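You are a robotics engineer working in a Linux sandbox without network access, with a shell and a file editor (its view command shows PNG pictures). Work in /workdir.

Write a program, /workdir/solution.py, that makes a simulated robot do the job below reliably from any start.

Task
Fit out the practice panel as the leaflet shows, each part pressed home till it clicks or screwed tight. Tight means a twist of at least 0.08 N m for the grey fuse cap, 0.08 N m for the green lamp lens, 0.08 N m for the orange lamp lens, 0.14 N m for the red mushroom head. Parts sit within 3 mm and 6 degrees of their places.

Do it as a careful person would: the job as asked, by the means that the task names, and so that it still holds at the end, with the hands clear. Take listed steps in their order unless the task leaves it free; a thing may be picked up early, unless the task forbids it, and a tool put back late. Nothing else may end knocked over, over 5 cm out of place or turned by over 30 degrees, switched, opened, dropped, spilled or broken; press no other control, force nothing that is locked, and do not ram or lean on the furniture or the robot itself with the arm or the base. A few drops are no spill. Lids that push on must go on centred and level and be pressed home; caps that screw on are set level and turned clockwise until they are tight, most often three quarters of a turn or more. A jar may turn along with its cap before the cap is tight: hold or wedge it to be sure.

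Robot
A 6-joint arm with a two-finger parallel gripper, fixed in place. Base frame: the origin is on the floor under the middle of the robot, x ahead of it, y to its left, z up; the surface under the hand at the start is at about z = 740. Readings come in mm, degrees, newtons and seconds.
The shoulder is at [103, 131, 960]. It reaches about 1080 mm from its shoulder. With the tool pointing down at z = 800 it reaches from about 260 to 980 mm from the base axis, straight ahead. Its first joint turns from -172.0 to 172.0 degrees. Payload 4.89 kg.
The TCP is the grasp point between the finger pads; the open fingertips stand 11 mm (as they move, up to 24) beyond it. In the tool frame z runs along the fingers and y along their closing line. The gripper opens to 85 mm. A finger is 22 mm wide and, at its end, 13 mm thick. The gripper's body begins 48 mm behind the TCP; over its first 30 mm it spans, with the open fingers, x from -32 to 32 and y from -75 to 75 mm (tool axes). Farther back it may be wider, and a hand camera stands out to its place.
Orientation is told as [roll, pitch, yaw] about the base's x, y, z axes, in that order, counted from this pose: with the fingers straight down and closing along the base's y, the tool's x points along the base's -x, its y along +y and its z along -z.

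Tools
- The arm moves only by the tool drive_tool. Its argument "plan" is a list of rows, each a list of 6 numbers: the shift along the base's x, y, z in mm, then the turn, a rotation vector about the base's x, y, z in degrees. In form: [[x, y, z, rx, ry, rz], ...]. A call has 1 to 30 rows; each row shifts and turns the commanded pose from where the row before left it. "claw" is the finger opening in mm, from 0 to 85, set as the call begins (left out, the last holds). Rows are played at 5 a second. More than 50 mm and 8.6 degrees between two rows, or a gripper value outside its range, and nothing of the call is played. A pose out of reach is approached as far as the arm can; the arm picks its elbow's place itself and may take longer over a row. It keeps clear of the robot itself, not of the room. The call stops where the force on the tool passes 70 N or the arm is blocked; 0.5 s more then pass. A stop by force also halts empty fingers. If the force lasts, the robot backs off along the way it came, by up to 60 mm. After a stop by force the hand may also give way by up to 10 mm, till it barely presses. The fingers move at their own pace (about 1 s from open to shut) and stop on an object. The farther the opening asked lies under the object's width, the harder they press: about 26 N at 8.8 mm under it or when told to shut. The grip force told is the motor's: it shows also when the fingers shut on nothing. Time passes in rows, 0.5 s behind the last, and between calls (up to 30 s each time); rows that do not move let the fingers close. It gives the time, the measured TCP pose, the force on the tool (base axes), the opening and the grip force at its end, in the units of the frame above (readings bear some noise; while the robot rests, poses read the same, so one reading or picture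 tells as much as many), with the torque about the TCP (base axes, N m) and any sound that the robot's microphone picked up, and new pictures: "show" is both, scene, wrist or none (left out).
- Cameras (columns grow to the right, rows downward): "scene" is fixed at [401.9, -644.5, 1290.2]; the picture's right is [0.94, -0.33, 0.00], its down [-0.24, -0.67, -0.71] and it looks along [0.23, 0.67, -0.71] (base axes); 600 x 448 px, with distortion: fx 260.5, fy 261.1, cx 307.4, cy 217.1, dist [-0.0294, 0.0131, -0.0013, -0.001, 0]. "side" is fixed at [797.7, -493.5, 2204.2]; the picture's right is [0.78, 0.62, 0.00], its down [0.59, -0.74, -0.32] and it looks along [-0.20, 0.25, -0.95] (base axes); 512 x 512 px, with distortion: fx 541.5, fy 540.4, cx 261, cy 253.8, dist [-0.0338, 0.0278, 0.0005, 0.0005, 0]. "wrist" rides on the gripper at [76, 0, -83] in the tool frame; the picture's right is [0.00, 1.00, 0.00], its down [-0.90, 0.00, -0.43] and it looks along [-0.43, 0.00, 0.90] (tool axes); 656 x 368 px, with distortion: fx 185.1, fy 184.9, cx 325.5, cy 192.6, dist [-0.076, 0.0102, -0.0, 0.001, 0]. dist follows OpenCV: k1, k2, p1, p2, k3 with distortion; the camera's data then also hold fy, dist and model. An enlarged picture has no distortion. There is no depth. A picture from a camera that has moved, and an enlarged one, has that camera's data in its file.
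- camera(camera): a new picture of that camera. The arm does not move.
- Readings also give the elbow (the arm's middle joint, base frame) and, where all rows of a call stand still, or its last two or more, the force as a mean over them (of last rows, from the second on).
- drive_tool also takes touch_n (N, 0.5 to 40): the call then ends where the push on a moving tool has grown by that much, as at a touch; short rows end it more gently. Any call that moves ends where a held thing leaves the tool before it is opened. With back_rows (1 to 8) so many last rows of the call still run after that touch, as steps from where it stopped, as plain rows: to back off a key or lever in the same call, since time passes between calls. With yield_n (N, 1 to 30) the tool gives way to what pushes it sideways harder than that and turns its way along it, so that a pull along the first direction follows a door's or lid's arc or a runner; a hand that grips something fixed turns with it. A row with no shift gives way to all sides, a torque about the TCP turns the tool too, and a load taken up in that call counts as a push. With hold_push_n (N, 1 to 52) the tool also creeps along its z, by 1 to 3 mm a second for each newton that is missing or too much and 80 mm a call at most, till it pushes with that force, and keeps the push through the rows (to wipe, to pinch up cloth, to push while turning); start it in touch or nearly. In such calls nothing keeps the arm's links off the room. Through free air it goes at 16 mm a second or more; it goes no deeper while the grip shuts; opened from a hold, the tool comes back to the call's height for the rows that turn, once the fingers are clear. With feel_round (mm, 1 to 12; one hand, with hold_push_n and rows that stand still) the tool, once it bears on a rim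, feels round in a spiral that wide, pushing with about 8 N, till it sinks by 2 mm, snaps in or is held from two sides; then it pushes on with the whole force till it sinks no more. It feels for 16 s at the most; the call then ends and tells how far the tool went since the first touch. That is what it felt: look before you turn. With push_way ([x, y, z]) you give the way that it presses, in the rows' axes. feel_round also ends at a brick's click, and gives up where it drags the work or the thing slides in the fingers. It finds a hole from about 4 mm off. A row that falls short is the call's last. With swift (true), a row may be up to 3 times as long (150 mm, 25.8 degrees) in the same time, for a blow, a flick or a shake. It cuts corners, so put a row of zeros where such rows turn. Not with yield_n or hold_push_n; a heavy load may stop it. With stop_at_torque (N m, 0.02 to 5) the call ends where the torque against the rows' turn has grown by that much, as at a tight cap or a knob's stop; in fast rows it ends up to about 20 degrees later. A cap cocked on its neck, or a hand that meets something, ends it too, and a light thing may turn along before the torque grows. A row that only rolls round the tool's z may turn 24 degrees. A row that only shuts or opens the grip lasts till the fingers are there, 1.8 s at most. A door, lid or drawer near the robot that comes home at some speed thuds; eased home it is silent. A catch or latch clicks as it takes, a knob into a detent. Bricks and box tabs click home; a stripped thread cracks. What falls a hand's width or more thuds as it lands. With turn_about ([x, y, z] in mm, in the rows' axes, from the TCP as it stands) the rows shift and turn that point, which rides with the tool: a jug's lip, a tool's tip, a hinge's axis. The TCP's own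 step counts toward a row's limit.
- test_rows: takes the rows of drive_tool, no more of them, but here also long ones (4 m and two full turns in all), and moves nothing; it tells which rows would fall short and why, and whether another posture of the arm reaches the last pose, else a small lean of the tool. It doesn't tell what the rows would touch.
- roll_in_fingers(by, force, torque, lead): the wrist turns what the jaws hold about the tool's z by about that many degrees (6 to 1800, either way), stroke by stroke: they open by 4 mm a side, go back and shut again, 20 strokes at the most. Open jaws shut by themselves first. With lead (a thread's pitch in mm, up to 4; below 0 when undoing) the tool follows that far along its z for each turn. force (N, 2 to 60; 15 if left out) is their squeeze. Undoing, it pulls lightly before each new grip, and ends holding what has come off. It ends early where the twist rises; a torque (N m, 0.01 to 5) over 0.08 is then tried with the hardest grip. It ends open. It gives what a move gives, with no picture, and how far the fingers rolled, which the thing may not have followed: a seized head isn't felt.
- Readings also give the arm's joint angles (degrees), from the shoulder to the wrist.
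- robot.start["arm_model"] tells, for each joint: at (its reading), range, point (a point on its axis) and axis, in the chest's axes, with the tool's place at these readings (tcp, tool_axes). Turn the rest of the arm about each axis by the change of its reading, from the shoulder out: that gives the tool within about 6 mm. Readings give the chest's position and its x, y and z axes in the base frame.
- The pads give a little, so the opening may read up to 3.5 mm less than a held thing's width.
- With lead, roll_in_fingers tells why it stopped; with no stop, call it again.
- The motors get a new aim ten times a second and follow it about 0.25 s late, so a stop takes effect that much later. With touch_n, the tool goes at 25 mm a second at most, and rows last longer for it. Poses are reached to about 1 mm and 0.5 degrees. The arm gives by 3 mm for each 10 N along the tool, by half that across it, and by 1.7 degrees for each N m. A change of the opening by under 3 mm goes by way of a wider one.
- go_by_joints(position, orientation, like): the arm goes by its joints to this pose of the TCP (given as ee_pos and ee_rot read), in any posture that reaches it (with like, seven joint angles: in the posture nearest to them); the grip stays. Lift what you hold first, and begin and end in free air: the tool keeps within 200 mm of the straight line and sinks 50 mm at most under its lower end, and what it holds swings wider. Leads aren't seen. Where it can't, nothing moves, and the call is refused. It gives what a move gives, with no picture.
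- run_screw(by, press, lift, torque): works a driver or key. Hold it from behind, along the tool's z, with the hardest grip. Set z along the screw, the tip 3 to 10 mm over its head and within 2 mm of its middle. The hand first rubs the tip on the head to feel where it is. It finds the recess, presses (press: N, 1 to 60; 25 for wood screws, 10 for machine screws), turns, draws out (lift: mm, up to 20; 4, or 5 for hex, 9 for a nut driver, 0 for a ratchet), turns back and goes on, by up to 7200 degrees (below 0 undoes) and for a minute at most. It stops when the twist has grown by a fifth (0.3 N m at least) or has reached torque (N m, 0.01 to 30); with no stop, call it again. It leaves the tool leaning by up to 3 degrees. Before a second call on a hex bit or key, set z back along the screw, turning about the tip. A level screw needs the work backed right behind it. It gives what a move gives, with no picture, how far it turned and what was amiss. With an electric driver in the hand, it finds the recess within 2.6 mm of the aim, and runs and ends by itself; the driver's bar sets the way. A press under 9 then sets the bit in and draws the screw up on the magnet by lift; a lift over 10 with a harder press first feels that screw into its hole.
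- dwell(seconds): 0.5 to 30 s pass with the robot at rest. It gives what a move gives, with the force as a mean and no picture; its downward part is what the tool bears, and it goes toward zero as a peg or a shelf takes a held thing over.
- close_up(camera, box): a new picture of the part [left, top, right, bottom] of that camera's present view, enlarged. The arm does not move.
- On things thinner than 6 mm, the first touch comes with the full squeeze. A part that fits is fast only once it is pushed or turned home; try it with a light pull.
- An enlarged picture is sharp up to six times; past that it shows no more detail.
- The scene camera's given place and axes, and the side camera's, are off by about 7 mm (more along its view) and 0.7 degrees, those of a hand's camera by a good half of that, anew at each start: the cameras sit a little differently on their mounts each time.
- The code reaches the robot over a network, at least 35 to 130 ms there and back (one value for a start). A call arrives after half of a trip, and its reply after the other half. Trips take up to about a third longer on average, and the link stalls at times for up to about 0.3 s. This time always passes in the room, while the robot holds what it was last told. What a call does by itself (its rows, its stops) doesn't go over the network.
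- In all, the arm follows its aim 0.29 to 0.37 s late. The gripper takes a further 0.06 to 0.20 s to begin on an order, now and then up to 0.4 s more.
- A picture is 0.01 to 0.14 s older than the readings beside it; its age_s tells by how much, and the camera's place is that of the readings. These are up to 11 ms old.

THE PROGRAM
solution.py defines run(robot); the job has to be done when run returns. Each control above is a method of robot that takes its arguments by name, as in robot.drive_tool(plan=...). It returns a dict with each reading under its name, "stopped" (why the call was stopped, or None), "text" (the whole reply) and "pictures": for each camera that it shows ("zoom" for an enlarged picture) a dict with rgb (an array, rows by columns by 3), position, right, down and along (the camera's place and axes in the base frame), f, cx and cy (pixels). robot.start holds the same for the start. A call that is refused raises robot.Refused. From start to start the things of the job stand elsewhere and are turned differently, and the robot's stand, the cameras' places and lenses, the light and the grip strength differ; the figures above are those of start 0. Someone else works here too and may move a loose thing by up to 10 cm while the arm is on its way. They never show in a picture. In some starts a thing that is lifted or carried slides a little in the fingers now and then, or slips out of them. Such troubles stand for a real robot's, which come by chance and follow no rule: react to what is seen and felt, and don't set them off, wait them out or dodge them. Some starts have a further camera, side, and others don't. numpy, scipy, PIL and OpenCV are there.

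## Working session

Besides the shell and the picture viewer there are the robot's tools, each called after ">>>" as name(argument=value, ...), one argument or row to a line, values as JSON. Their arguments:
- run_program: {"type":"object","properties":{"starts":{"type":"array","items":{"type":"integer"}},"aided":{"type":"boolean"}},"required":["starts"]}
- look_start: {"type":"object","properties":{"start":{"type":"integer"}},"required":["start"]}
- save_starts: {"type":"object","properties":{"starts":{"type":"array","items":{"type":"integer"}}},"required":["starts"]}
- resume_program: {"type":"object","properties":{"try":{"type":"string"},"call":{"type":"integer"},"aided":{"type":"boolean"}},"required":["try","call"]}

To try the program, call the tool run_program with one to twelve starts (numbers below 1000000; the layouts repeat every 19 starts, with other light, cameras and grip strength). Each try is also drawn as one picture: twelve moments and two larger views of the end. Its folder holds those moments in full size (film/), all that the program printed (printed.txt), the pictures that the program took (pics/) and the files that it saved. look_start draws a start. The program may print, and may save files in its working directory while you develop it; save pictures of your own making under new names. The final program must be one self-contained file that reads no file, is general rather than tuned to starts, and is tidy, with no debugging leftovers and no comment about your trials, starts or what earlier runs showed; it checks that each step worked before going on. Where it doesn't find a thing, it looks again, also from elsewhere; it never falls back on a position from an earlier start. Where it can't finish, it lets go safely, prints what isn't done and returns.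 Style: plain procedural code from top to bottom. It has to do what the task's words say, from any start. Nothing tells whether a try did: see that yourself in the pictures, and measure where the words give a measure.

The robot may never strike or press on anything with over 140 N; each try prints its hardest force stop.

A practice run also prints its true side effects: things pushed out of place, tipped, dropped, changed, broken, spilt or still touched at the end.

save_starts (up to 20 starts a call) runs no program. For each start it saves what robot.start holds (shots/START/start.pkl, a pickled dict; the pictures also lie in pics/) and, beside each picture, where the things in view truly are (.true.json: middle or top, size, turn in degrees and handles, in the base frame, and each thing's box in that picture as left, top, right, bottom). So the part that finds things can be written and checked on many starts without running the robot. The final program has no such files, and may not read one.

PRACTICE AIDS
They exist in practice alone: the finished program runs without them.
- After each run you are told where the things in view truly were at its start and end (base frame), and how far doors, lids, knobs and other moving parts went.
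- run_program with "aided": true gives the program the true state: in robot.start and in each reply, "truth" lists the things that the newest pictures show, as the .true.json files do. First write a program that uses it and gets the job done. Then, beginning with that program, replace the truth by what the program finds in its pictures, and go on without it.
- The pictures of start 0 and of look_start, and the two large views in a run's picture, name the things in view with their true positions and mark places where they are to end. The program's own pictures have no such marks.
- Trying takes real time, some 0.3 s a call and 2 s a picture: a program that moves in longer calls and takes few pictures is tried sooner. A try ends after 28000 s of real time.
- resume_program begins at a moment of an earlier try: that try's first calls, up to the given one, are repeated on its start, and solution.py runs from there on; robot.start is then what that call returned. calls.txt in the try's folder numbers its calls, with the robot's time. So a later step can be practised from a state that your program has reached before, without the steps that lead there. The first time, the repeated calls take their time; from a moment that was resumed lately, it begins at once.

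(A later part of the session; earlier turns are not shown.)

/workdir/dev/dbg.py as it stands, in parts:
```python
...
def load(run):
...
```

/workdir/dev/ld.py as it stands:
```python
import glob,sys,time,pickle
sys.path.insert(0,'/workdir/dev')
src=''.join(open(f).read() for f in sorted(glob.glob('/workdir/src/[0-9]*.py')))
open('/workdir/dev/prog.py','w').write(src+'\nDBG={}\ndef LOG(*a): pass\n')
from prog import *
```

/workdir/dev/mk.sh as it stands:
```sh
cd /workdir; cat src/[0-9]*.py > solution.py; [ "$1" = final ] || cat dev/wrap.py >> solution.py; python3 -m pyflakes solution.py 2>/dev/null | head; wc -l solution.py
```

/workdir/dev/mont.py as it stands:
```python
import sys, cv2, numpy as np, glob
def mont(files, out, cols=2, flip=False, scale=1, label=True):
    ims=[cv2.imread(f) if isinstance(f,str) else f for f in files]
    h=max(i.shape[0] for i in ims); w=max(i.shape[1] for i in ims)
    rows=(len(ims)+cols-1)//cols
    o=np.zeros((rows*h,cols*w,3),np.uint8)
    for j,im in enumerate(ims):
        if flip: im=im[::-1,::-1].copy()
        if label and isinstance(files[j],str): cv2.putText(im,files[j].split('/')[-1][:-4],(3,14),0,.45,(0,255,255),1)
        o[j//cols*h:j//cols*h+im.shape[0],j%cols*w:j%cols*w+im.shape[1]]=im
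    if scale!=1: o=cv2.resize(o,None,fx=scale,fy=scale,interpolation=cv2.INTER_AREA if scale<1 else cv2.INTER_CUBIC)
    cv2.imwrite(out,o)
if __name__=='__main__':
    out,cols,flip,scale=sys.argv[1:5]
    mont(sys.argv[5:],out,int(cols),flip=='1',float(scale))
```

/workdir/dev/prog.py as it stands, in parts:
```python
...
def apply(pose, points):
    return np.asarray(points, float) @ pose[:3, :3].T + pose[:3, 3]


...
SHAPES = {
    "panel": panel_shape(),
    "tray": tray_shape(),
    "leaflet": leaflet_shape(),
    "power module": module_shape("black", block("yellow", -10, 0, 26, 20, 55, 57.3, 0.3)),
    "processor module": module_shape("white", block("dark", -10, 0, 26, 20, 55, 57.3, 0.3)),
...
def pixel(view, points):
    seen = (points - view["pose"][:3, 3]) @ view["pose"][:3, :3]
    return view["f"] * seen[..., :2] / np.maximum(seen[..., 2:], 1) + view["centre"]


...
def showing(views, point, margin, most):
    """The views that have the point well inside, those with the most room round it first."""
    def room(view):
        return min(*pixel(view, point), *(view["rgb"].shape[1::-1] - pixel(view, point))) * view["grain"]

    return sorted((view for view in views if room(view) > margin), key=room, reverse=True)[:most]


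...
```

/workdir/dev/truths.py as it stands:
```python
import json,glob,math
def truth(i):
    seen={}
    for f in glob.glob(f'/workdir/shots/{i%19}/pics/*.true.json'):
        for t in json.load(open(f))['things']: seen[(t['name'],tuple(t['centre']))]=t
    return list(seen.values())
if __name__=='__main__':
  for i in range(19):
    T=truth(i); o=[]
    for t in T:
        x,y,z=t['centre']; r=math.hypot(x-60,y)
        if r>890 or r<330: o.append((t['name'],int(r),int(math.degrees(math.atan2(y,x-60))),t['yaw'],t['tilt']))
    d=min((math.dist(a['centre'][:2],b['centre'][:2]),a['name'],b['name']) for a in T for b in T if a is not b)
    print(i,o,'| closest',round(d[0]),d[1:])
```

```bash
cd /workdir; sh dev/mk.sh; for s in 3 8 11 15; do echo == $s; grep -E "DROP|PRINT|shift|search" runs/025_start$s/log.txt | sed -E "s/'size.*'tilt'/tilt/; s/\{'name': //" | cut -c1-190 | awk '{k=$4 $5 $6; if (k==p) n++; else n=0; p=k; if (n<2) print}' ; done
```

```text
1761 solution.py
== 3
189s c72 p31 DROP power module [654.30 381.40 875.80] 'black power module', 'centre': [639.0, 384.0, 811.0], tilt: 63, 'foot_top_z': [782.0, 839.0]}
207s c81 p32 PRINT processor module: it slipped out of the fingers
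226s c88 p35 search 3 [[processor module [[550.52 654.02 769.09] [0.00 0.00 1.00]]]] 2.75
234s c90 p36 PRINT processor module: it isn't where it was seen
254s c97 p39 search 3 [[processor module [[490.37 698.45 769.09] [0.00 0.00 1.00]]]] 2.79
331s c133 p45 DROP input module [536.20 393.80 878.10] 'blue input module', 'centre': [511.0, 339.0, 794.0], tilt: 90, 'foot_top_z': [770.0, 818.0]}
370s c152 p49 DROP output module [551.40 463.30 876.10] 'red output module', 'centre': [549.0, 455.0, 822.0], tilt: 25, 'foot_top_z': [780.0, 864.0]}
405s c170 p53 DROP green terminal block [842.40 264.90 847.00] 'green terminal block', 'centre': [808.0, 291.0, 754.0], tilt: 90, 'foot_top_z': [746.0, 763.0]}
405s c170 p53 shift orange terminal block [837.62 393.00 748.94] [0.00 -1.00 0.00] 19.60 19.60 31.60 0.00
443s c185 p55 shift orange terminal block [199.60 624.94 748.94] [-0.00 -1.00 0.00] 19.60 19.60 31.60 50.00
511s c218 p61 DROP orange terminal block [759.90 327.70 848.30] 'orange terminal block', 'centre': [760.0, 328.0, 758.0], tilt: 0, 'foot_top_z': [746.0, 770.0]}
511s c218 p61 shift relay [654.32 262.65 760.94] [0.00 0.00 1.00] 21 21 33.00 0.00
547s c233 p63 shift relay [708.22 229.74 760.94] [0.00 0.00 1.00] 21 21 33.00 0.00
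574s c243 p64 PRINT relay: it slipped out of the fingers
581s c249 p67 search 3 [[relay None]] 0.93
649s c285 p85 search 18 [[relay None]] 9.97
684s c292 p88 search 3 [[relay None]] 3.50
766s c328 p106 search 18 [[relay None]] 7.23
766s c328 p106 shift relay [201.20 625.23 760.94] [0.00 0.00 1.00] 28 28 40.00 0.00
815s c343 p108 shift relay [199.98 625.33 760.94] [0.00 0.00 1.00] 28 28 40.00 0.00
844s c358 p110 shift relay [201.59 623.95 760.94] [0.00 0.00 1.00] 28 28 40.00 0.00
871s c373 p112 shift relay [200.90 625.69 760.94] [0.00 0.00 1.00] 28 28 40.00 0.00
899s c388 p114 shift relay [199.98 624.91 760.94] [0.00 0.00 1.00] 28 28 40.00 0.00
927s c403 p116 shift relay [200.28 623.86 760.94] [0.00 0.00 1.00] 28 28 40.00 0.00
954s c418 p118 shift relay [199.84 625.02 760.94] [0.00 0.00 1.00] 28 28 40.00 0.00
981s c432 p120 shift relay [199.91 626.03 760.94] [0.00 0.00 1.00] 28 28 40.00 0.00
1009s c447 p122 shift relay [200.27 624.35 760.94] [0.00 0.00 1.00] 28 28 40.00 0.00
1037s c462 p124 shift relay [200.16 625.56 760.94] [0.00 0.00 1.00] 28 28 40.00 0.00
1100s c495 p130 DROP relay [578.40 351.60 876.50] 'clear relay', 'centre': [583.0, 369.0, 802.0], tilt: 90, 'foot_top_z': [792.0, 813.0]}
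1100s c495 p130 shift relay [198.98 625.57 760.94] [0.00 0.00 1.00] 28 28 40.00 0.00
1131s c510 p132 shift relay [201.59 625.27 760.94] [0.00 0.00 1.00] 28 28 40.00 0.00
1160s c525 p134 shift relay [199.41 625.54 760.94] [0.00 0.00 1.00] 28 28 40.00 0.00
1188s c540 p136 shift relay [199.81 625.17 760.94] [0.00 0.00 1.00] 28 28 40.00 0.00
1216s c555 p138 shift relay [200.34 625.45 760.94] [0.00 0.00 1.00] 28 28 40.00 0.00
1244s c570 p140 shift relay [201.33 624.59 760.94] [0.00 0.00 1.00] 28 28 40.00 0.00
1273s c585 p142 shift relay [200.52 625.13 760.94] [0.00 0.00 1.00] 28 28 40.00 0.00
1301s c600 p144 shift relay [200.76 624.89 760.94] [0.00 0.00 1.00] 28 28 40.00 0.00
1329s c615 p146 shift relay [200.35 625.83 760.94] [0.00 0.00 1.00] 28 28 40.00 0.00
1357s c630 p148 shift relay [199.18 625.10 760.94] [0.00 0.00 1.00] 28 28 40.00 0.00
1386s c645 p150 shift relay [200.01 624.96 760.94] [0.00 0.00 1.00] 28 28 40.00 0.00
1414s c660 p152 shift relay [199.81 623.70 760.94] [0.00 0.00 1.00] 28 28 40.00 0.00
1443s c675 p154 shift duct cover [293.80 847.71 745.19] [0.00 0.00 1.00] 31 31 43.00 0.00
1474s c690 p156 shift duct cover [325.30 748.97 745.19] [0.00 0.00 1.00] 31 31 43.00 0.00
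1552s c732 p162 PRINT duct cover: it slipped out of the fingers
1573s c739 p165 search 3 [[relay None] [duct cover [[318.75 751.20 745.19] [0.00 0.00 1.00]]]] 7.33
1573s c739 p165 shift duct cover [318.75 751.20 745.19] [0.00 0.00 1.00] 31 31 43.00 0.00
1613s c754 p167 shift duct cover [323.84 749.05 745.19] [0.00 0.00 1.00] 31 31 43.00 0.00
1846s c877 p185 DROP fuse [320.70 526.40 875.40] 'white fuse', 'centre': [349.0, 521.0, 775.0], tilt: 90, 'foot_top_z': [769.0, 781.0]}
1879s c895 p189 DROP fuse [480.80 393.90 874.10] 'white fuse', 'centre': [487.0, 399.0, 775.0], tilt: 90, 'foot_top_z': [768.0, 782.0]}
1914s c913 p193 DROP fuse cap [407.70 489.00 889.20] 'grey fuse cap', 'centre': [20.0, 166.0, 59.0], tilt: 90, 'foot_top_z': [41.0, 77.0]}
1914s c913 p193 shift fuse cap [936.17 303.16 754.46] [0.00 0.00 1.00] 25.80 25.80 37.80 10.00
2004s c947 p199 DROP fuse cap [787.50 237.00 846.00] 'grey fuse cap', 'centre': [853.0, 3.0, 753.0], tilt: 90, 'foot_top_z': [738.0, 768.0]}
2045s c966 p203 DROP mushroom head [489.20 499.50 860.80] 'red mushroom head', 'centre': [406.0, 450.0, 787.0], tilt: 60, 'foot_top_z': [757.0, 817.0]}
2078s c984 p207 DROP orange lens [413.40 587.20 889.50] 'orange lamp lens', 'centre': [598.0, 559.0, 755.0], tilt: 90, 'foot_top_z': [739.0, 771.0]}
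2111s c1002 p211 DROP green lens [369.30 579.90 875.50] 'green lamp lens', 'centre': [261.0, 612.0, 755.0], tilt: 90, 'foot_top_z': [737.0, 773.0]}
2115s c1003 p211 PRINT Not done: relay, relay, duct cover
== 8
177s c72 p31 DROP power module [573.80 -35.60 875.20] 'black power module', 'centre': [581.0, -43.0, 806.0], tilt: 71, 'foot_top_z': [770.0, 842.0]}
210s c90 p35 DROP processor module [642.70 1.10 904.30] 'white processor module', 'centre': [609.0, 129.0, 812.0], tilt: 90, 'foot_top_z': [784.0, 840.0]}
240s c108 p39 DROP input module [679.80 -59.20 875.40] 'blue input module', 'centre': [653.0, -79.0, 806.0], tilt: 74, 'foot_top_z': [783.0, 830.0]}
314s c145 p45 DROP green terminal block [728.30 -269.60 847.00] 'green terminal block', 'centre': [737.0, -287.0, 763.0], tilt: 84, 'foot_top_z': [753.0, 773.0]}
343s c163 p49 DROP orange terminal block [665.40 -274.20 846.90] 'orange terminal block', 'centre': [665.0, -274.0, 758.0], tilt: 0, 'foot_top_z': [746.0, 770.0]}
373s c181 p53 DROP relay [669.90 120.90 905.10] 'clear relay', 'centre': [832.0, -5.0, 754.0], tilt: 90, 'foot_top_z': [740.0, 768.0]}
373s c181 p53 shift relay [708.65 -321.73 766.82] [0.00 0.00 1.00] 21 21 33.00 0.00
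408s c196 p55 shift relay [869.34 -293.81 760.82] [0.00 0.00 1.00] 28 28 40.00 0.00
428s c205 p56 PRINT relay: the fingers didn't close on it as they should
448s c212 p59 search 3 [[relay [[838.00 -383.11 754.32] [-1.00 0.00 0.00]]]] 1.86
448s c212 p59 shift relay [838.00 -383.11 754.32] [-1.00 0.00 0.00] 21 21 33.00 50.00
484s c227 p61 shift relay [699.66 348.24 760.82] [0.00 0.00 1.00] 28 28 40.00 0.00
515s c242 p63 shift relay [700.92 349.67 760.82] [0.00 0.00 1.00] 28 28 40.00 0.00
542s c257 p65 shift relay [700.97 348.14 760.82] [0.00 0.00 1.00] 28 28 40.00 0.00
568s c272 p67 shift relay [699.05 350.21 760.82] [0.00 0.00 1.00] 28 28 40.00 0.00
594s c287 p69 shift relay [700.62 350.71 760.82] [0.00 0.00 1.00] 28 28 40.00 0.00
620s c302 p71 shift relay [700.52 351.15 760.82] [0.00 0.00 1.00] 28 28 40.00 0.00
647s c317 p73 shift relay [699.90 351.36 760.82] [0.00 0.00 1.00] 28 28 40.00 0.00
673s c332 p75 shift relay [699.28 350.20 760.82] [0.00 0.00 1.00] 28 28 40.00 0.00
700s c347 p77 shift relay [701.21 351.92 760.82] [0.00 0.00 1.00] 28 28 40.00 0.00
756s c380 p83 DROP relay [623.00 -7.50 891.30] 'clear relay', 'centre': [661.0, 15.0, 784.0], tilt: 90, 'foot_top_z': [770.0, 798.0]}
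756s c380 p83 shift duct cover [830.91 362.25 745.07] [0.00 0.00 1.00] 31 31 43.00 0.00
789s c395 p85 shift duct cover [798.68 300.56 745.07] [0.00 0.00 1.00] 31 31 43.00 0.00
1123s c578 p111 DROP fuse [575.50 -137.50 861.90] 'white fuse', 'centre': [576.0, -137.0, 789.0], tilt: 0, 'foot_top_z': [770.0, 808.0]}
1153s c596 p115 DROP fuse [608.30 33.50 920.30] 'white fuse', 'centre': [604.0, 6.0, 783.0], tilt: 61, 'foot_top_z': [768.0, 798.0]}
1185s c614 p119 DROP fuse cap [588.30 206.10 861.70] 'grey fuse cap', 'centre': [564.0, 226.0, 784.0], tilt: 180, 'foot_top_z': [770.0, 798.0]}
1223s c632 p123 DROP fuse cap [541.90 31.00 861.60] 'grey fuse cap', 'centre': [564.0, 226.0, 784.0], tilt: 180, 'foot_top_z': [770.0, 798.0]}
1255s c650 p127 DROP mushroom head [535.80 95.30 844.40] 'red mushroom head', 'centre': [550.0, 95.0, 787.0], tilt: 60, 'foot_top_z': [762.0, 813.0]}
1286s c668 p131 DROP orange lens [542.80 164.80 891.00] 'orange lamp lens', 'centre': [452.0, 165.0, 751.0], tilt: 0, 'foot_top_z': [740.0, 763.0]}
1320s c686 p135 DROP green lens [669.70 -331.80 846.90] 'green lamp lens', 'centre': [668.0, -294.0, 763.0], tilt: 159, 'foot_top_z': [746.0, 780.0]}
1325s c687 p135 PRINT Not done: relay, duct cover
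== 11
186s c73 p31 DROP power module [749.80 -85.10 874.10] 'black power module', 'centre': [774.0, -86.0, 812.0], tilt: 28, 'foot_top_z': [780.0, 845.0]}
219s c91 p35 DROP processor module [761.30 39.90 875.40] 'white processor module', 'centre': [575.0, -14.0, 769.0], tilt: 180, 'foot_top_z': [740.0, 798.0]}
327s c143 p43 DROP green terminal block [734.10 70.80 905.90] 'green terminal block', 'centre': [749.0, 56.0, 834.0], tilt: 90, 'foot_top_z': [826.0, 843.0]}
327s c143 p43 shift orange terminal block [897.92 -343.29 748.64] [0.00 -1.00 0.00] 19.60 19.60 26.60 0.00
359s c158 p45 shift orange terminal block [624.15 350.15 748.64] [-0.00 -1.00 0.00] 19.60 19.60 31.60 50.00
425s c191 p51 DROP orange terminal block [716.40 -15.00 861.40] 'orange terminal block', 'centre': [675.0, 41.0, 782.0], tilt: 90, 'foot_top_z': [770.0, 794.0]}
457s c209 p55 DROP relay [760.40 178.40 860.50] 'clear relay', 'centre': [804.0, 197.0, 784.0], tilt: 90, 'foot_top_z': [770.0, 798.0]}
499s c228 p59 DROP relay [814.00 -337.20 863.30] 'clear relay', 'centre': [814.0, -337.0, 766.0], tilt: 0, 'foot_top_z': [746.0, 787.0]}
499s c228 p59 shift relay [1007.41 -310.24 760.64] [0.00 0.00 1.00] 21 21 33.00 20.00
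572s c263 p65 DROP relay [753.70 -29.50 890.30] 'clear relay', 'centre': [867.0, -137.0, 754.0], tilt: 90, 'foot_top_z': [740.0, 768.0]}
572s c263 p65 shift duct cover [766.38 384.92 744.89] [0.00 0.00 1.00] 31 31 43.00 0.00
610s c279 p67 shift duct cover [799.83 350.92 744.89] [0.00 0.00 1.00] 31 31 43.00 0.00
939s c460 p93 DROP fuse [774.30 -14.50 874.70] 'white fuse', 'centre': [777.0, 5.0, 775.0], tilt: 90, 'foot_top_z': [768.0, 782.0]}
971s c478 p97 DROP fuse [852.20 -281.60 860.90] 'white fuse', 'centre': [853.0, -301.0, 761.0], tilt: 90, 'foot_top_z': [754.0, 768.0]}
1005s c496 p101 DROP fuse cap [688.60 -85.80 858.00] 'grey fuse cap', 'centre': [438.0, -98.0, 13.0], tilt: 90, 'foot_top_z': [-5.0, 31.0]}
1040s c514 p105 DROP fuse cap [703.00 141.70 888.70] 'grey fuse cap', 'centre': [728.0, 143.0, 787.0], tilt: 65, 'foot_top_z': [767.0, 808.0]}
1040s c514 p105 shift mushroom head [864.77 -472.97 754.17] [0.00 0.00 1.00] 39.80 39.80 51.80 10.00
1065s c523 p106 PRINT mushroom head: the fingers didn't close on it as they should
1077s c530 p109 search 3 [[mushroom head [[823.88 -435.87 754.17] [0.00 0.00 1.00]]]] 2.04
1116s c548 p113 DROP mushroom head [784.80 -274.40 847.60] 'red mushroom head', 'centre': [811.0, -302.0, 765.0], tilt: 139, 'foot_top_z': [739.0, 791.0]}
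1148s c566 p117 DROP orange lens [714.20 -76.60 890.70] 'orange lamp lens', 'centre': [685.0, -70.0, 781.0], tilt: 180, 'foot_top_z': [770.0, 793.0]}
1188s c583 p121 DROP green lens [761.40 -360.60 847.60] 'green lamp lens', 'centre': [711.0, -306.0, 755.0], tilt: 90, 'foot_top_z': [734.0, 776.0]}
1195s c584 p121 PRINT Not done: duct cover
== 15
292s c127 p37 DROP output module [575.90 55.20 876.50] 'red output module', 'centre': [160.0, 812.0, 32.0], tilt: 0, 'foot_top_z': [0.0, 64.0]}
292s c127 p37 shift green terminal block [696.61 -334.40 758.47] [0.00 0.00 1.00] 17 17 29.00 0.00
362s c160 p43 DROP green terminal block [616.60 -96.40 862.50] 'green terminal block', 'centre': [568.0, -207.0, 755.0], tilt: 90, 'foot_top_z': [740.0, 770.0]}
392s c178 p47 DROP orange terminal block [548.40 -42.80 861.80] 'orange terminal block', 'centre': [462.0, -5.0, 748.0], tilt: 90, 'foot_top_z': [740.0, 757.0]}
426s c197 p51 DROP relay [578.40 255.60 889.00] 'clear relay', 'centre': [572.0, 228.0, 784.0], tilt: 90, 'foot_top_z': [770.0, 798.0]}
461s c216 p55 DROP relay [568.50 -55.70 875.30] 'clear relay', 'centre': [664.0, -40.0, 798.0], tilt: 131, 'foot_top_z': [774.0, 822.0]}
491s c234 p59 DROP relay [749.80 -245.30 861.80] 'clear relay', 'centre': [747.0, -160.0, 750.0], tilt: 90, 'foot_top_z': [740.0, 761.0]}
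523s c253 p63 DROP duct cover [542.40 143.00 860.60] {'centre': array([542.4, 143. , 800.6])}
523s c253 p63 PRINT fuse: the hand can't get hold of it
560s c257 p65 search 2 [[fuse None]] 0.21
622s c294 p83 search 18 [[fuse [[888.96 342.52 745.09] [-1.00 0.00 0.00]]]] 4.86
622s c294 p83 PRINT fuse: the hand can't get hold of it
657s c301 p86 search 3 [[fuse None]] 1.19
730s c338 p104 search 18 [[fuse [[945.74 348.89 745.09] [-1.00 0.00 0.00]]]] 6.72
730s c338 p104 PRINT fuse: the hand can't get hold of it
730s c338 p104 shift fuse [705.46 -222.45 765.17] [0.00 0.00 1.00] 9.80 9.80 21.80 0.00
794s c354 p106 shift fuse [699.43 399.18 759.17] [0.00 0.00 1.00] 9.80 9.80 21.80 0.00
832s c369 p108 shift fuse [699.10 399.93 759.17] [0.00 0.00 1.00] 9.80 9.80 21.80 0.00
870s c384 p110 shift fuse [699.79 400.67 759.17] [0.00 0.00 1.00] 9.80 9.80 21.80 0.00
910s c399 p112 shift fuse [699.40 399.61 759.17] [0.00 0.00 1.00] 9.80 9.80 21.80 0.00
950s c414 p114 shift fuse [699.24 400.30 759.17] [0.00 0.00 1.00] 9.80 9.80 21.80 0.00
985s c427 p116 shift fuse [700.55 399.72 759.17] [0.00 0.00 1.00] 9.80 9.80 21.80 0.00
1022s c442 p118 shift fuse [699.51 399.76 759.17] [0.00 0.00 1.00] 9.80 9.80 21.80 0.00
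1058s c457 p120 shift fuse [700.06 401.36 759.17] [0.00 0.00 1.00] 9.80 9.80 21.80 0.00
1097s c472 p122 shift fuse [701.07 399.36 759.17] [0.00 0.00 1.00] 9.80 9.80 21.80 0.00
1137s c487 p124 shift fuse [699.52 398.32 759.17] [0.00 0.00 1.00] 9.80 9.80 21.80 0.00
1177s c502 p126 shift fuse [701.16 399.39 759.17] [0.00 0.00 1.00] 9.80 9.80 21.80 0.00
1217s c517 p128 shift fuse [698.83 401.42 759.17] [0.00 0.00 1.00] 9.80 9.80 21.80 0.00
1256s c532 p130 shift fuse [701.27 400.93 759.17] [0.00 0.00 1.00] 9.80 9.80 21.80 0.00
1295s c547 p132 shift fuse [701.38 398.95 759.17] [0.00 0.00 1.00] 9.80 9.80 21.80 0.00
1334s c562 p134 shift fuse [699.14 398.03 759.17] [0.00 0.00 1.00] 9.80 9.80 21.80 0.00
1373s c577 p136 shift fuse [700.46 399.99 759.17] [0.00 0.00 1.00] 9.80 9.80 21.80 0.00
1412s c592 p138 shift fuse [700.68 398.93 759.17] [0.00 0.00 1.00] 9.80 9.80 21.80 0.00
1450s c607 p140 shift fuse [698.88 398.24 759.17] [0.00 0.00 1.00] 9.80 9.80 21.80 0.00
1489s c622 p142 shift fuse [700.38 400.14 759.17] [0.00 0.00 1.00] 9.80 9.80 21.80 0.00
1528s c637 p144 shift fuse [700.53 400.26 759.17] [0.00 0.00 1.00] 9.80 9.80 21.80 0.00
1601s c670 p150 DROP mushroom head [622.70 144.50 889.50] 'red mushroom head', 'centre': [622.0, 144.0, 848.0], tilt: 0, 'foot_top_z': [834.0, 862.0]}
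1621s c679 p151 PRINT orange lens: the fingers didn't close on it as they should
1630s c686 p154 search 3 [[fuse None] [orange lens [[493.89 -418.26 751.70] [0.00 0.00 1.00]]]] 1.50
1662s c704 p158 DROP orange lens [615.70 76.50 904.90] 'orange lamp lens', 'centre': [626.0, 64.0, 785.0], tilt: 90, 'foot_top_z': [767.0, 802.0]}
1662s c704 p158 shift green lens [664.19 -402.72 751.70] [0.00 0.00 1.00] 30 30 42.00 0.00
1700s c719 p160 shift green lens [498.98 -299.83 751.70] [0.00 0.00 1.00] 30 30 42.00 0.00
2113s c885 p182 PRINT Not done: fuse, fuse, fuse cap, fuse cap, green lens
```

```bash
cd /workdir; grep -n -B6 -A4 "relay: it slipped" runs/025_start3/log.txt | cut -c1-200; sed -i "s#^RUNS=.*#RUNS=[r.split('/')[-1] for r in sorted(glob.glob('/workdir/runs/025_*'))]#" dev/drops.py; export OMP_NUM_THREADS=1; timeout 570 python3 dev/drops.py | cut -c1-200; mkdir -p keep; 
```

```text
59-544s c231 p63 touch [-1.20 -0.23 -9.90 0.10 0.17 -0.20]
60-544s c231 p63 release [201.20 625.23 740.44] [0.11 -0.06 -0.10] True
61-547s c233 p63 shift relay [708.22 229.74 760.94] [0.00 0.00 1.00] 21 21 33.00 0.00
62-556s c235 p64 measure 1 relay 0.71 [0.38 0.57 0.00 0.00 0.00 1.58]
63-566s c241 p64 shut 20.90 23.90 [1.00 -0.80 -0.20]
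64-569s c243 p64   ! drive_tool stopped in row 18: the held thing left the tool; the commanded pose is now the measured one None [284.40 662.60 911.00] [-1.70 0.70 0.60] 0.10
65:574s c243 p64 PRINT relay: it slipped out of the fingers
66-576s c244 p64 short 4 [-5.29 2.95 0.37 0.17 0.13 -0.08] [73.50 48.90 0.00 44.70 84.10 118.80 19.90]
67-581s c249 p67 search 3 [[relay None]] 0.93
68-598s c258 p71 short 6 [-1.11 -4.91 -0.40 0.25 0.12 0.08] [60.50 17.70 0.00 78.80 103.70 78.20 16.80]
69-649s c285 p85 search 18 [[relay None]] 9.97
025_start11:0 power module 3 [([774.0, -86.0, 812.0], 28, [780.0, 845.0])] -> None 9.2
025_start11:1 processor module 3 [([575.0, -14.0, 769.0], 180, [740.0, 798.0])] -> (array([575., -14., 769.]), 180) 3.8
025_start11:2 green terminal block 3 [([749.0, 56.0, 834.0], 90, [826.0, 843.0])] -> None 0.4
025_start11:3 orange terminal block 3 [([675.0, 41.0, 782.0], 90, [770.0, 794.0])] -> (array([676.,  40., 779.]), 90) 3.2
025_start11:4 relay 3 [([804.0, 197.0, 784.0], 90, [770.0, 798.0])] -> (array([804., 197., 784.]), 90) 2.8
025_start11:5 relay 3 [([814.0, -337.0, 766.0], 0, [746.0, 787.0])] -> (array([ 814., -337.,  767.]), 0) 2.5
025_start11:6 relay 3 [([867.0, -137.0, 754.0], 90, [740.0, 768.0])] -> (array([ 868., -137.,  754.]), 90) 12.7
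025_start11:7 fuse 3 [([777.0, 5.0, 775.0], 90, [768.0, 782.0])] -> (array([806.,  22., 775.]), 90) 2.1
025_start11:8 fuse 3 [([853.0, -301.0, 761.0], 90, [754.0, 768.0])] -> None 3.3
025_start11:9 fuse cap 3 [([438.0, -98.0, 13.0], 90, [-5.0, 31.0])] -> (array([779., -23., 783.]), 90) 8.1
025_start11:10 fuse cap 3 [([728.0, 143.0, 787.0], 65, [767.0, 808.0])] -> (array([716., 199., 784.]), 0) 10.6
025_start11:11 mushroom head 3 [([811.0, -302.0, 765.0], 139, [739.0, 791.0])] -> (array([ 812., -304.,  760.]), 0) 2.6
025_start11:12 orange lens 3 [([685.0, -70.0, 781.0], 180, [770.0, 793.0])] -> (array([685., -70., 782.]), 180) 2.0
025_start11:13 green lens 3 [([711.0, -306.0, 755.0], 90, [734.0, 776.0])] -> (array([ 712., -306.,  755.]), 90) 2.4
025_start15:0 output module 3 [([160.0, 812.0, 32.0], 0, [0.0, 64.0])] -> None 0.4
025_start15:1 green terminal block 3 [([568.0, -207.0, 755.0], 90, [740.0, 770.0])] -> (array([ 567., -207.,  755.]), 90) 2.1
025_start15:2 orange terminal block 3 [([462.0, -5.0, 748.0], 90, [740.0, 757.0])] -> None 3.5
025_start15:3 relay 3 [([572.0, 228.0, 784.0], 90, [770.0, 798.0])] -> None 6.4
025_start15:4 relay 3 [([664.0, -40.0, 798.0], 131, [774.0, 822.0])] -> None 1.9
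025_start15:5 relay 3 [([747.0, -160.0, 750.0], 90, [740.0, 761.0])] -> None 6.6
025_start15:6 duct cover 3 [] -> None 2.4
025_start15:7 mushroom head 3 [([622.0, 144.0, 848.0], 0, [834.0, 862.0])] -> None 2.7
025_start15:8 orange lens 3 [([626.0, 64.0, 785.0], 90, [767.0, 802.0])] -> (array([626.,  64., 785.]), 90) 1.9
025_start3:0 power module 3 [([639.0, 384.0, 811.0], 63, [782.0, 839.0])] -> None 11.7
025_start3:1 input module 3 [([511.0, 339.0, 794.0], 90, [770.0, 818.0])] -> None 11.0
025_start3:2 output module 3 [([549.0, 455.0, 822.0], 25, [780.0, 864.0])] -> None 4.2
025_start3:3 green terminal block 3 [([808.0, 291.0, 754.0], 90, [746.0, 763.0])] -> (array([809., 291., 755.]), 90) 2.3
025_start3:4 orange terminal block 3 [([760.0, 328.0, 758.0], 0, [746.0, 770.0])] -> (array([760., 328., 759.]), 0) 2.0
025_start3:5 relay 3 [([583.0, 369.0, 802.0], 90, [792.0, 813.0])] -> None 1.7
025_start3:6 fuse 3 [([349.0, 521.0, 775.0], 90, [769.0, 781.0])] -> None 0.3
025_start3:7 fuse 3 [([487.0, 399.0, 775.0], 90, [768.0, 782.0])] -> None 0.3
025_start3:8 fuse cap 3 [([20.0, 166.0, 59.0], 90, [41.0, 77.0])] -> (array([360., 573., 783.]), 90) 14.6
025_start3:9 fuse cap 3 [([853.0, 3.0, 753.0], 90, [738.0, 768.0])] -> (array([852.,   4., 753.]), 90) 2.8
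025_start3:10 mushroom head 3 [([406.0, 450.0, 787.0], 60, [757.0, 817.0])] -> (array([406., 450., 788.]), 60) 2.3
025_start3:11 orange lens 3 [([598.0, 559.0, 755.0], 90, [739.0, 771.0])] -> (array([598., 559., 755.]), 90) 1.0
025_start3:12 green lens 3 [([261.0, 612.0, 755.0], 90, [737.0, 773.0])] -> (array([261., 612., 755.]), 90) 1.7
025_start8:0 power module 3 [([581.0, -43.0, 806.0], 71, [770.0, 842.0])] -> None 5.4
025_start8:1 processor module 3 [([609.0, 129.0, 812.0], 90, [784.0, 840.0])] -> None 0.3
025_start8:2 input module 3 [([653.0, -79.0, 806.0], 74, [783.0, 830.0])] -> None 6.2
025_start8:3 green terminal block 3 [([737.0, -287.0, 763.0], 84, [753.0, 773.0])] -> (array([ 741., -290.,  755.]), 90) 2.3
025_start8:4 orange terminal block 3 [([665.0, -274.0, 758.0], 0, [746.0, 770.0])] -> (array([ 665., -274.,  759.]), 0) 2.1
025_start8:5 relay 3 [([832.0, -5.0, 754.0], 90, [740.0, 768.0])] -> None 3.5
025_start8:6 relay 3 [([661.0, 15.0, 784.0], 90, [770.0, 798.0])] -> None 4.4
025_start8:7 fuse 3 [([576.0, -137.0, 789.0], 0, [770.0, 808.0])] -> (array([ 690., -174.,  775.]), 90) 3.1
025_start8:8 fuse 3 [([604.0, 6.0, 783.0], 61, [768.0, 798.0])] -> (array([514.,  36., 775.]), 90) 3.7
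025_start8:9 fuse cap 3 [([564.0, 226.0, 784.0], 180, [770.0, 798.0])] -> (array([564., 226., 784.]), 180) 10.7
025_start8:10 fuse cap 3 [([564.0, 226.0, 784.0], 180, [770.0, 798.0])] -> (array([675., -22., 783.]), 90) 5.2
025_start8:11 mushroom head 3 [([550.0, 95.0, 787.0], 60, [762.0, 813.0])] -> (array([550.,  95., 788.]), 60) 2.3
025_start8:12 orange lens 3 [([452.0, 165.0, 751.0], 0, [740.0, 763.0])] -> (array([452., 165., 752.]), 0) 1.6
025_start8:13 green lens 3 [([668.0, -294.0, 763.0], 159, [746.0, 780.0])] -> (array([ 669., -297.,  758.]), 180) 2.1
```

```bash
cd /workdir; for f in $(grep -l "slipped" runs/*/log.txt runs/*/printed.txt | xargs -n1 dirname | sort -u); do echo == $f; [ -f $f/log.txt ] && grep -h -B4 -A2 "PRINT.*slipped" $f/log.txt | grep -E "grasp|shift|left the tool|search|slipped" | sed 's/the held thing left the tool; the commanded pose is now the measured one//' | cut -c1-170; done 2>&1 | head -150
```

```text
== runs/016_start10
249s c111 p36 grasp output module [697.22 411.44 740.39] 56 68.00
267s c120 p37   ! drive_tool stopped in row 5:  None [699.10 410.20 864.90] [0.70 -0.50 -0.50] 0.00
269s c120 p37 PRINT output module: it slipped out of the fingers
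283s c127 p40 search False [[0.56 output module] [0.66 output module] [0.77 duct cover]] [[614.76 410.73 755.39] [0.00 1.00 0.00]]
775s c331 p78 grasp output module [775.01 373.96 740.39] 56 68.00
788s c340 p79   ! drive_tool stopped in row 5:  None [775.30 373.70 864.60] [0.00 -0.10 -0.90] 0.00
790s c340 p79 PRINT output module: it slipped out of the fingers
810s c347 p82 search False [[0.71 output module]] [[831.00 400.71 755.39] [0.00 -1.00 0.00]]
810s c347 p82 shift output module [831.00 400.71 755.39] [0.00 -1.00 0.00] 56 56 68.00 0.00
== runs/019_start16
213s c88 p31 grasp processor module [625.43 475.70 740.06] 56 68.00
226s c97 p32   ! drive_tool stopped in row 5:  None [625.40 476.20 865.60] [-0.60 0.10 0.30] 0.10
228s c97 p32 PRINT processor module: it slipped out of the fingers
248s c104 p35 search False [[0.25 processor module] [0.31 processor module] [0.60 processor module] [0.58 processor module]] [[504.91 500.84 755.06] [0.00 -1.00 0.00]]
248s c104 p35 shift processor module [504.91 500.84 755.06] [0.00 -1.00 0.00] 56 56 68.00 50.00
273s c113 p39 shift processor module [504.00 499.58 755.06] [0.00 1.00 0.00] 56 56 68.00 50.00
297s c123 p40   ! drive_tool stopped in row 23:  thud [611.90 472.70 900.50] [-0.60 0.50 -0.60] 0.10
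303s c123 p40 PRINT processor module: it slipped out of the fingers
315s c130 p43 search False [[0.36 processor module] [0.66 processor module]] [[639.48 582.32 755.06] [0.00 1.00 0.00]]
315s c130 p43 shift processor module [639.48 582.32 755.06] [0.00 1.00 0.00] 56 56 63.00 0.00
== runs/020_start14
408s c212 p57 grasp relay [879.86 -294.13 740.11] 28 40.00
424s c221 p58   ! drive_tool stopped in row 10:  None [681.50 -136.50 861.70] [0.10 0.10 -0.90] 0.10
427s c221 p58 PRINT relay: it slipped out of the fingers
435s c228 p61 search False [[0.72 relay]] [[788.29 -221.49 760.61] [0.00 0.00 1.00]]
435s c228 p61 grasp relay [788.29 -221.49 740.11] 21 33.00
== runs/020_start15
504s c251 p59 shift relay [873.02 -150.75 760.60] [0.00 0.00 1.00] 28 28 40.00 0.00
518s c259 p60 PRINT relay: it slipped out of the fingers
518s c260 p60   ! drive_tool stopped in row 1:  None [873.00 -149.30 852.90] [-0.90 0.20 -1.20] 0.10
536s c266 p63 search False [[0.68 relay]] [[871.91 -150.37 760.60] [0.00 0.00 1.00]]
720s c371 p77 shift relay [876.89 -149.74 760.60] [0.00 0.00 1.00] 28 28 40.00 0.00
731s c379 p78   ! drive_tool stopped in row 5:  None [876.50 -148.00 851.70] [0.00 0.20 -0.20] 0.00
733s c379 p78 PRINT relay: it slipped out of the fingers
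753s c386 p81 search False [[0.70 relay]] [[875.35 -148.39 760.60] [0.00 0.00 1.00]]
753s c386 p81 grasp relay [875.35 -148.39 740.10] 28 40.00
== runs/020_start18
249s c113 p37 grasp output module [833.60 88.96 740.28] 56 68.00
268s c123 p38   ! drive_tool stopped in row 12:  thud [719.40 120.60 892.70] [-0.60 -1.10 -1.00] 0.00
271s c123 p38 PRINT output module: it slipped out of the fingers
280s c130 p41 search False [[0.73 output module]] [[777.75 105.48 772.28] [0.00 0.00 1.00]]
280s c130 p41 grasp output module [777.75 105.48 740.28] 56 68.00
== runs/021_start19
182s c70 p28 grasp processor module [675.09 184.56 768.95] [0.00 0.00 1.00] 56 56 68.00 0.00
200s c79 p29   ! drive_tool stopped in row 5:  None [676.50 185.30 864.20] [0.00 0.40 -0.10] 0.00
202s c79 p29 PRINT processor module: it slipped out of the fingers
212s c85 p32 search 3 [[processor module [[676.94 185.05 768.95] [0.00 0.00 1.00]]]] 2.18
212s c85 p32 grasp processor module [676.94 185.05 768.95] [0.00 0.00 1.00] 56 56 68.00 0.00
== runs/023_start17
222s c90 p31 grasp input module [564.82 381.34 772.27] [0.00 0.00 1.00] 56 56 68.00 0.00
239s c100 p32   ! drive_tool stopped in row 10:  None [595.20 238.50 931.60] [0.20 -1.80 -1.10] 0.00
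242s c100 p32 PRINT input module: it slipped out of the fingers
249s c106 p35 search 3 [[input module [[646.11 540.09 755.27] [0.00 -1.00 0.00]]]] 1.78
249s c106 p35 shift input module [646.11 540.09 755.27] [0.00 -1.00 0.00] 56 56 68.00 40.00
== runs/024_start35
527s c228 p47 shift duct cover [893.13 524.61 745.01] [0.00 0.00 1.00] 31 31 43.00 30.00
546s c237 p48   ! drive_tool stopped in row 8:  None [853.40 539.40 912.10] [0.10 -0.90 -0.60] 0.00
549s c237 p48 PRINT duct cover: it slipped out of the fingers
557s c243 p51 search 3 [[duct cover [[869.84 529.71 745.01] [0.00 0.00 1.00]]]] 3.06
557s c243 p51 shift duct cover [869.84 529.71 745.01] [0.00 0.00 1.00] 31 31 43.00 20.00
600s c259 p53 grasp duct cover [673.81 526.44 745.01] [0.00 0.00 1.00] 31 31 43.00 0.00
616s c269 p54   ! drive_tool stopped in row 12:  thud [706.70 330.00 899.90] [-0.20 0.20 0.10] 0.10
620s c269 p54 PRINT duct cover: it slipped out of the fingers
628s c275 p57 search 3 [[duct cover [[684.43 441.79 745.01] [0.00 0.00 1.00]]]] 2.24
628s c275 p57 grasp duct cover [684.43 441.79 745.01] [0.00 0.00 1.00] 31 31 38.00 0.00
== runs/025_start3
189s c72 p31 grasp processor module [551.34 653.73 769.09] [0.00 0.00 1.00] 56 56 68.00 0.00
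205s c81 p32   ! drive_tool stopped in row 5:  None [549.50 652.40 865.60] [0.60 -0.20 -0.60] 0.00
207s c81 p32 PRINT processor module: it slipped out of the fingers
226s c88 p35 search 3 [[processor module [[550.52 654.02 769.09] [0.00 0.00 1.00]]]] 2.75
226s c88 p35 grasp processor module [550.52 654.02 769.09] [0.00 0.00 1.00] 56 56 68.00 0.00
547s c233 p63 shift relay [708.22 229.74 760.94] [0.00 0.00 1.00] 21 21 33.00 0.00
569s c243 p64   ! drive_tool stopped in row 18:  None [284.40 662.60 911.00] [-1.70 0.70 0.60] 0.10
574s c243 p64 PRINT relay: it slipped out of the fingers
581s c249 p67 search 3 [[relay None]] 0.93
1548s c732 p162   ! drive_tool stopped in row 4:  None [325.40 748.00 778.00] [0.40 -0.30 0.20] 0.00
1552s c732 p162 PRINT duct cover: it slipped out of the fingers
1573s c739 p165 search 3 [[relay None] [duct cover [[318.75 751.20 745.19] [0.00 0.00 1.00]]]] 7.33
1573s c739 p165 shift duct cover [318.75 751.20 745.19] [0.00 0.00 1.00] 31 31 43.00 0.00
```

```bash
cd /workdir; cat > /tmp/v.py <<'E'
import sys; sys.path.insert(0,'/workdir/dev')
from dbg import *
D=load('025_start15'); ims=[]
for S,p in ((D['searches'][2],(888.96,342.52,745.09)),(D['searches'][4],(945.74,348.89,745.09))):
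    for v in showing(S['views'],np.array(p),8,2):
        im=v['rgb'][...,::-1].copy(); u=pixel(v,np.array(p)).round().astype(int); cv2.circle(im,tuple(map(int,u)),25,(0,0,255),1)
        L=S['things'][1]; c=pixel(v,apply(L['pose'],SHAPES['leaflet'][0][1])).round().astype(np.int32); cv2.polylines(im,[cv2.convexHull(c)],True,(255,0,0),1); ims.append(im)
mont(ims,'/workdir/pics/falsefuse.png',2)
E
python3 /tmp/v.py
```

```text
(no output)
```

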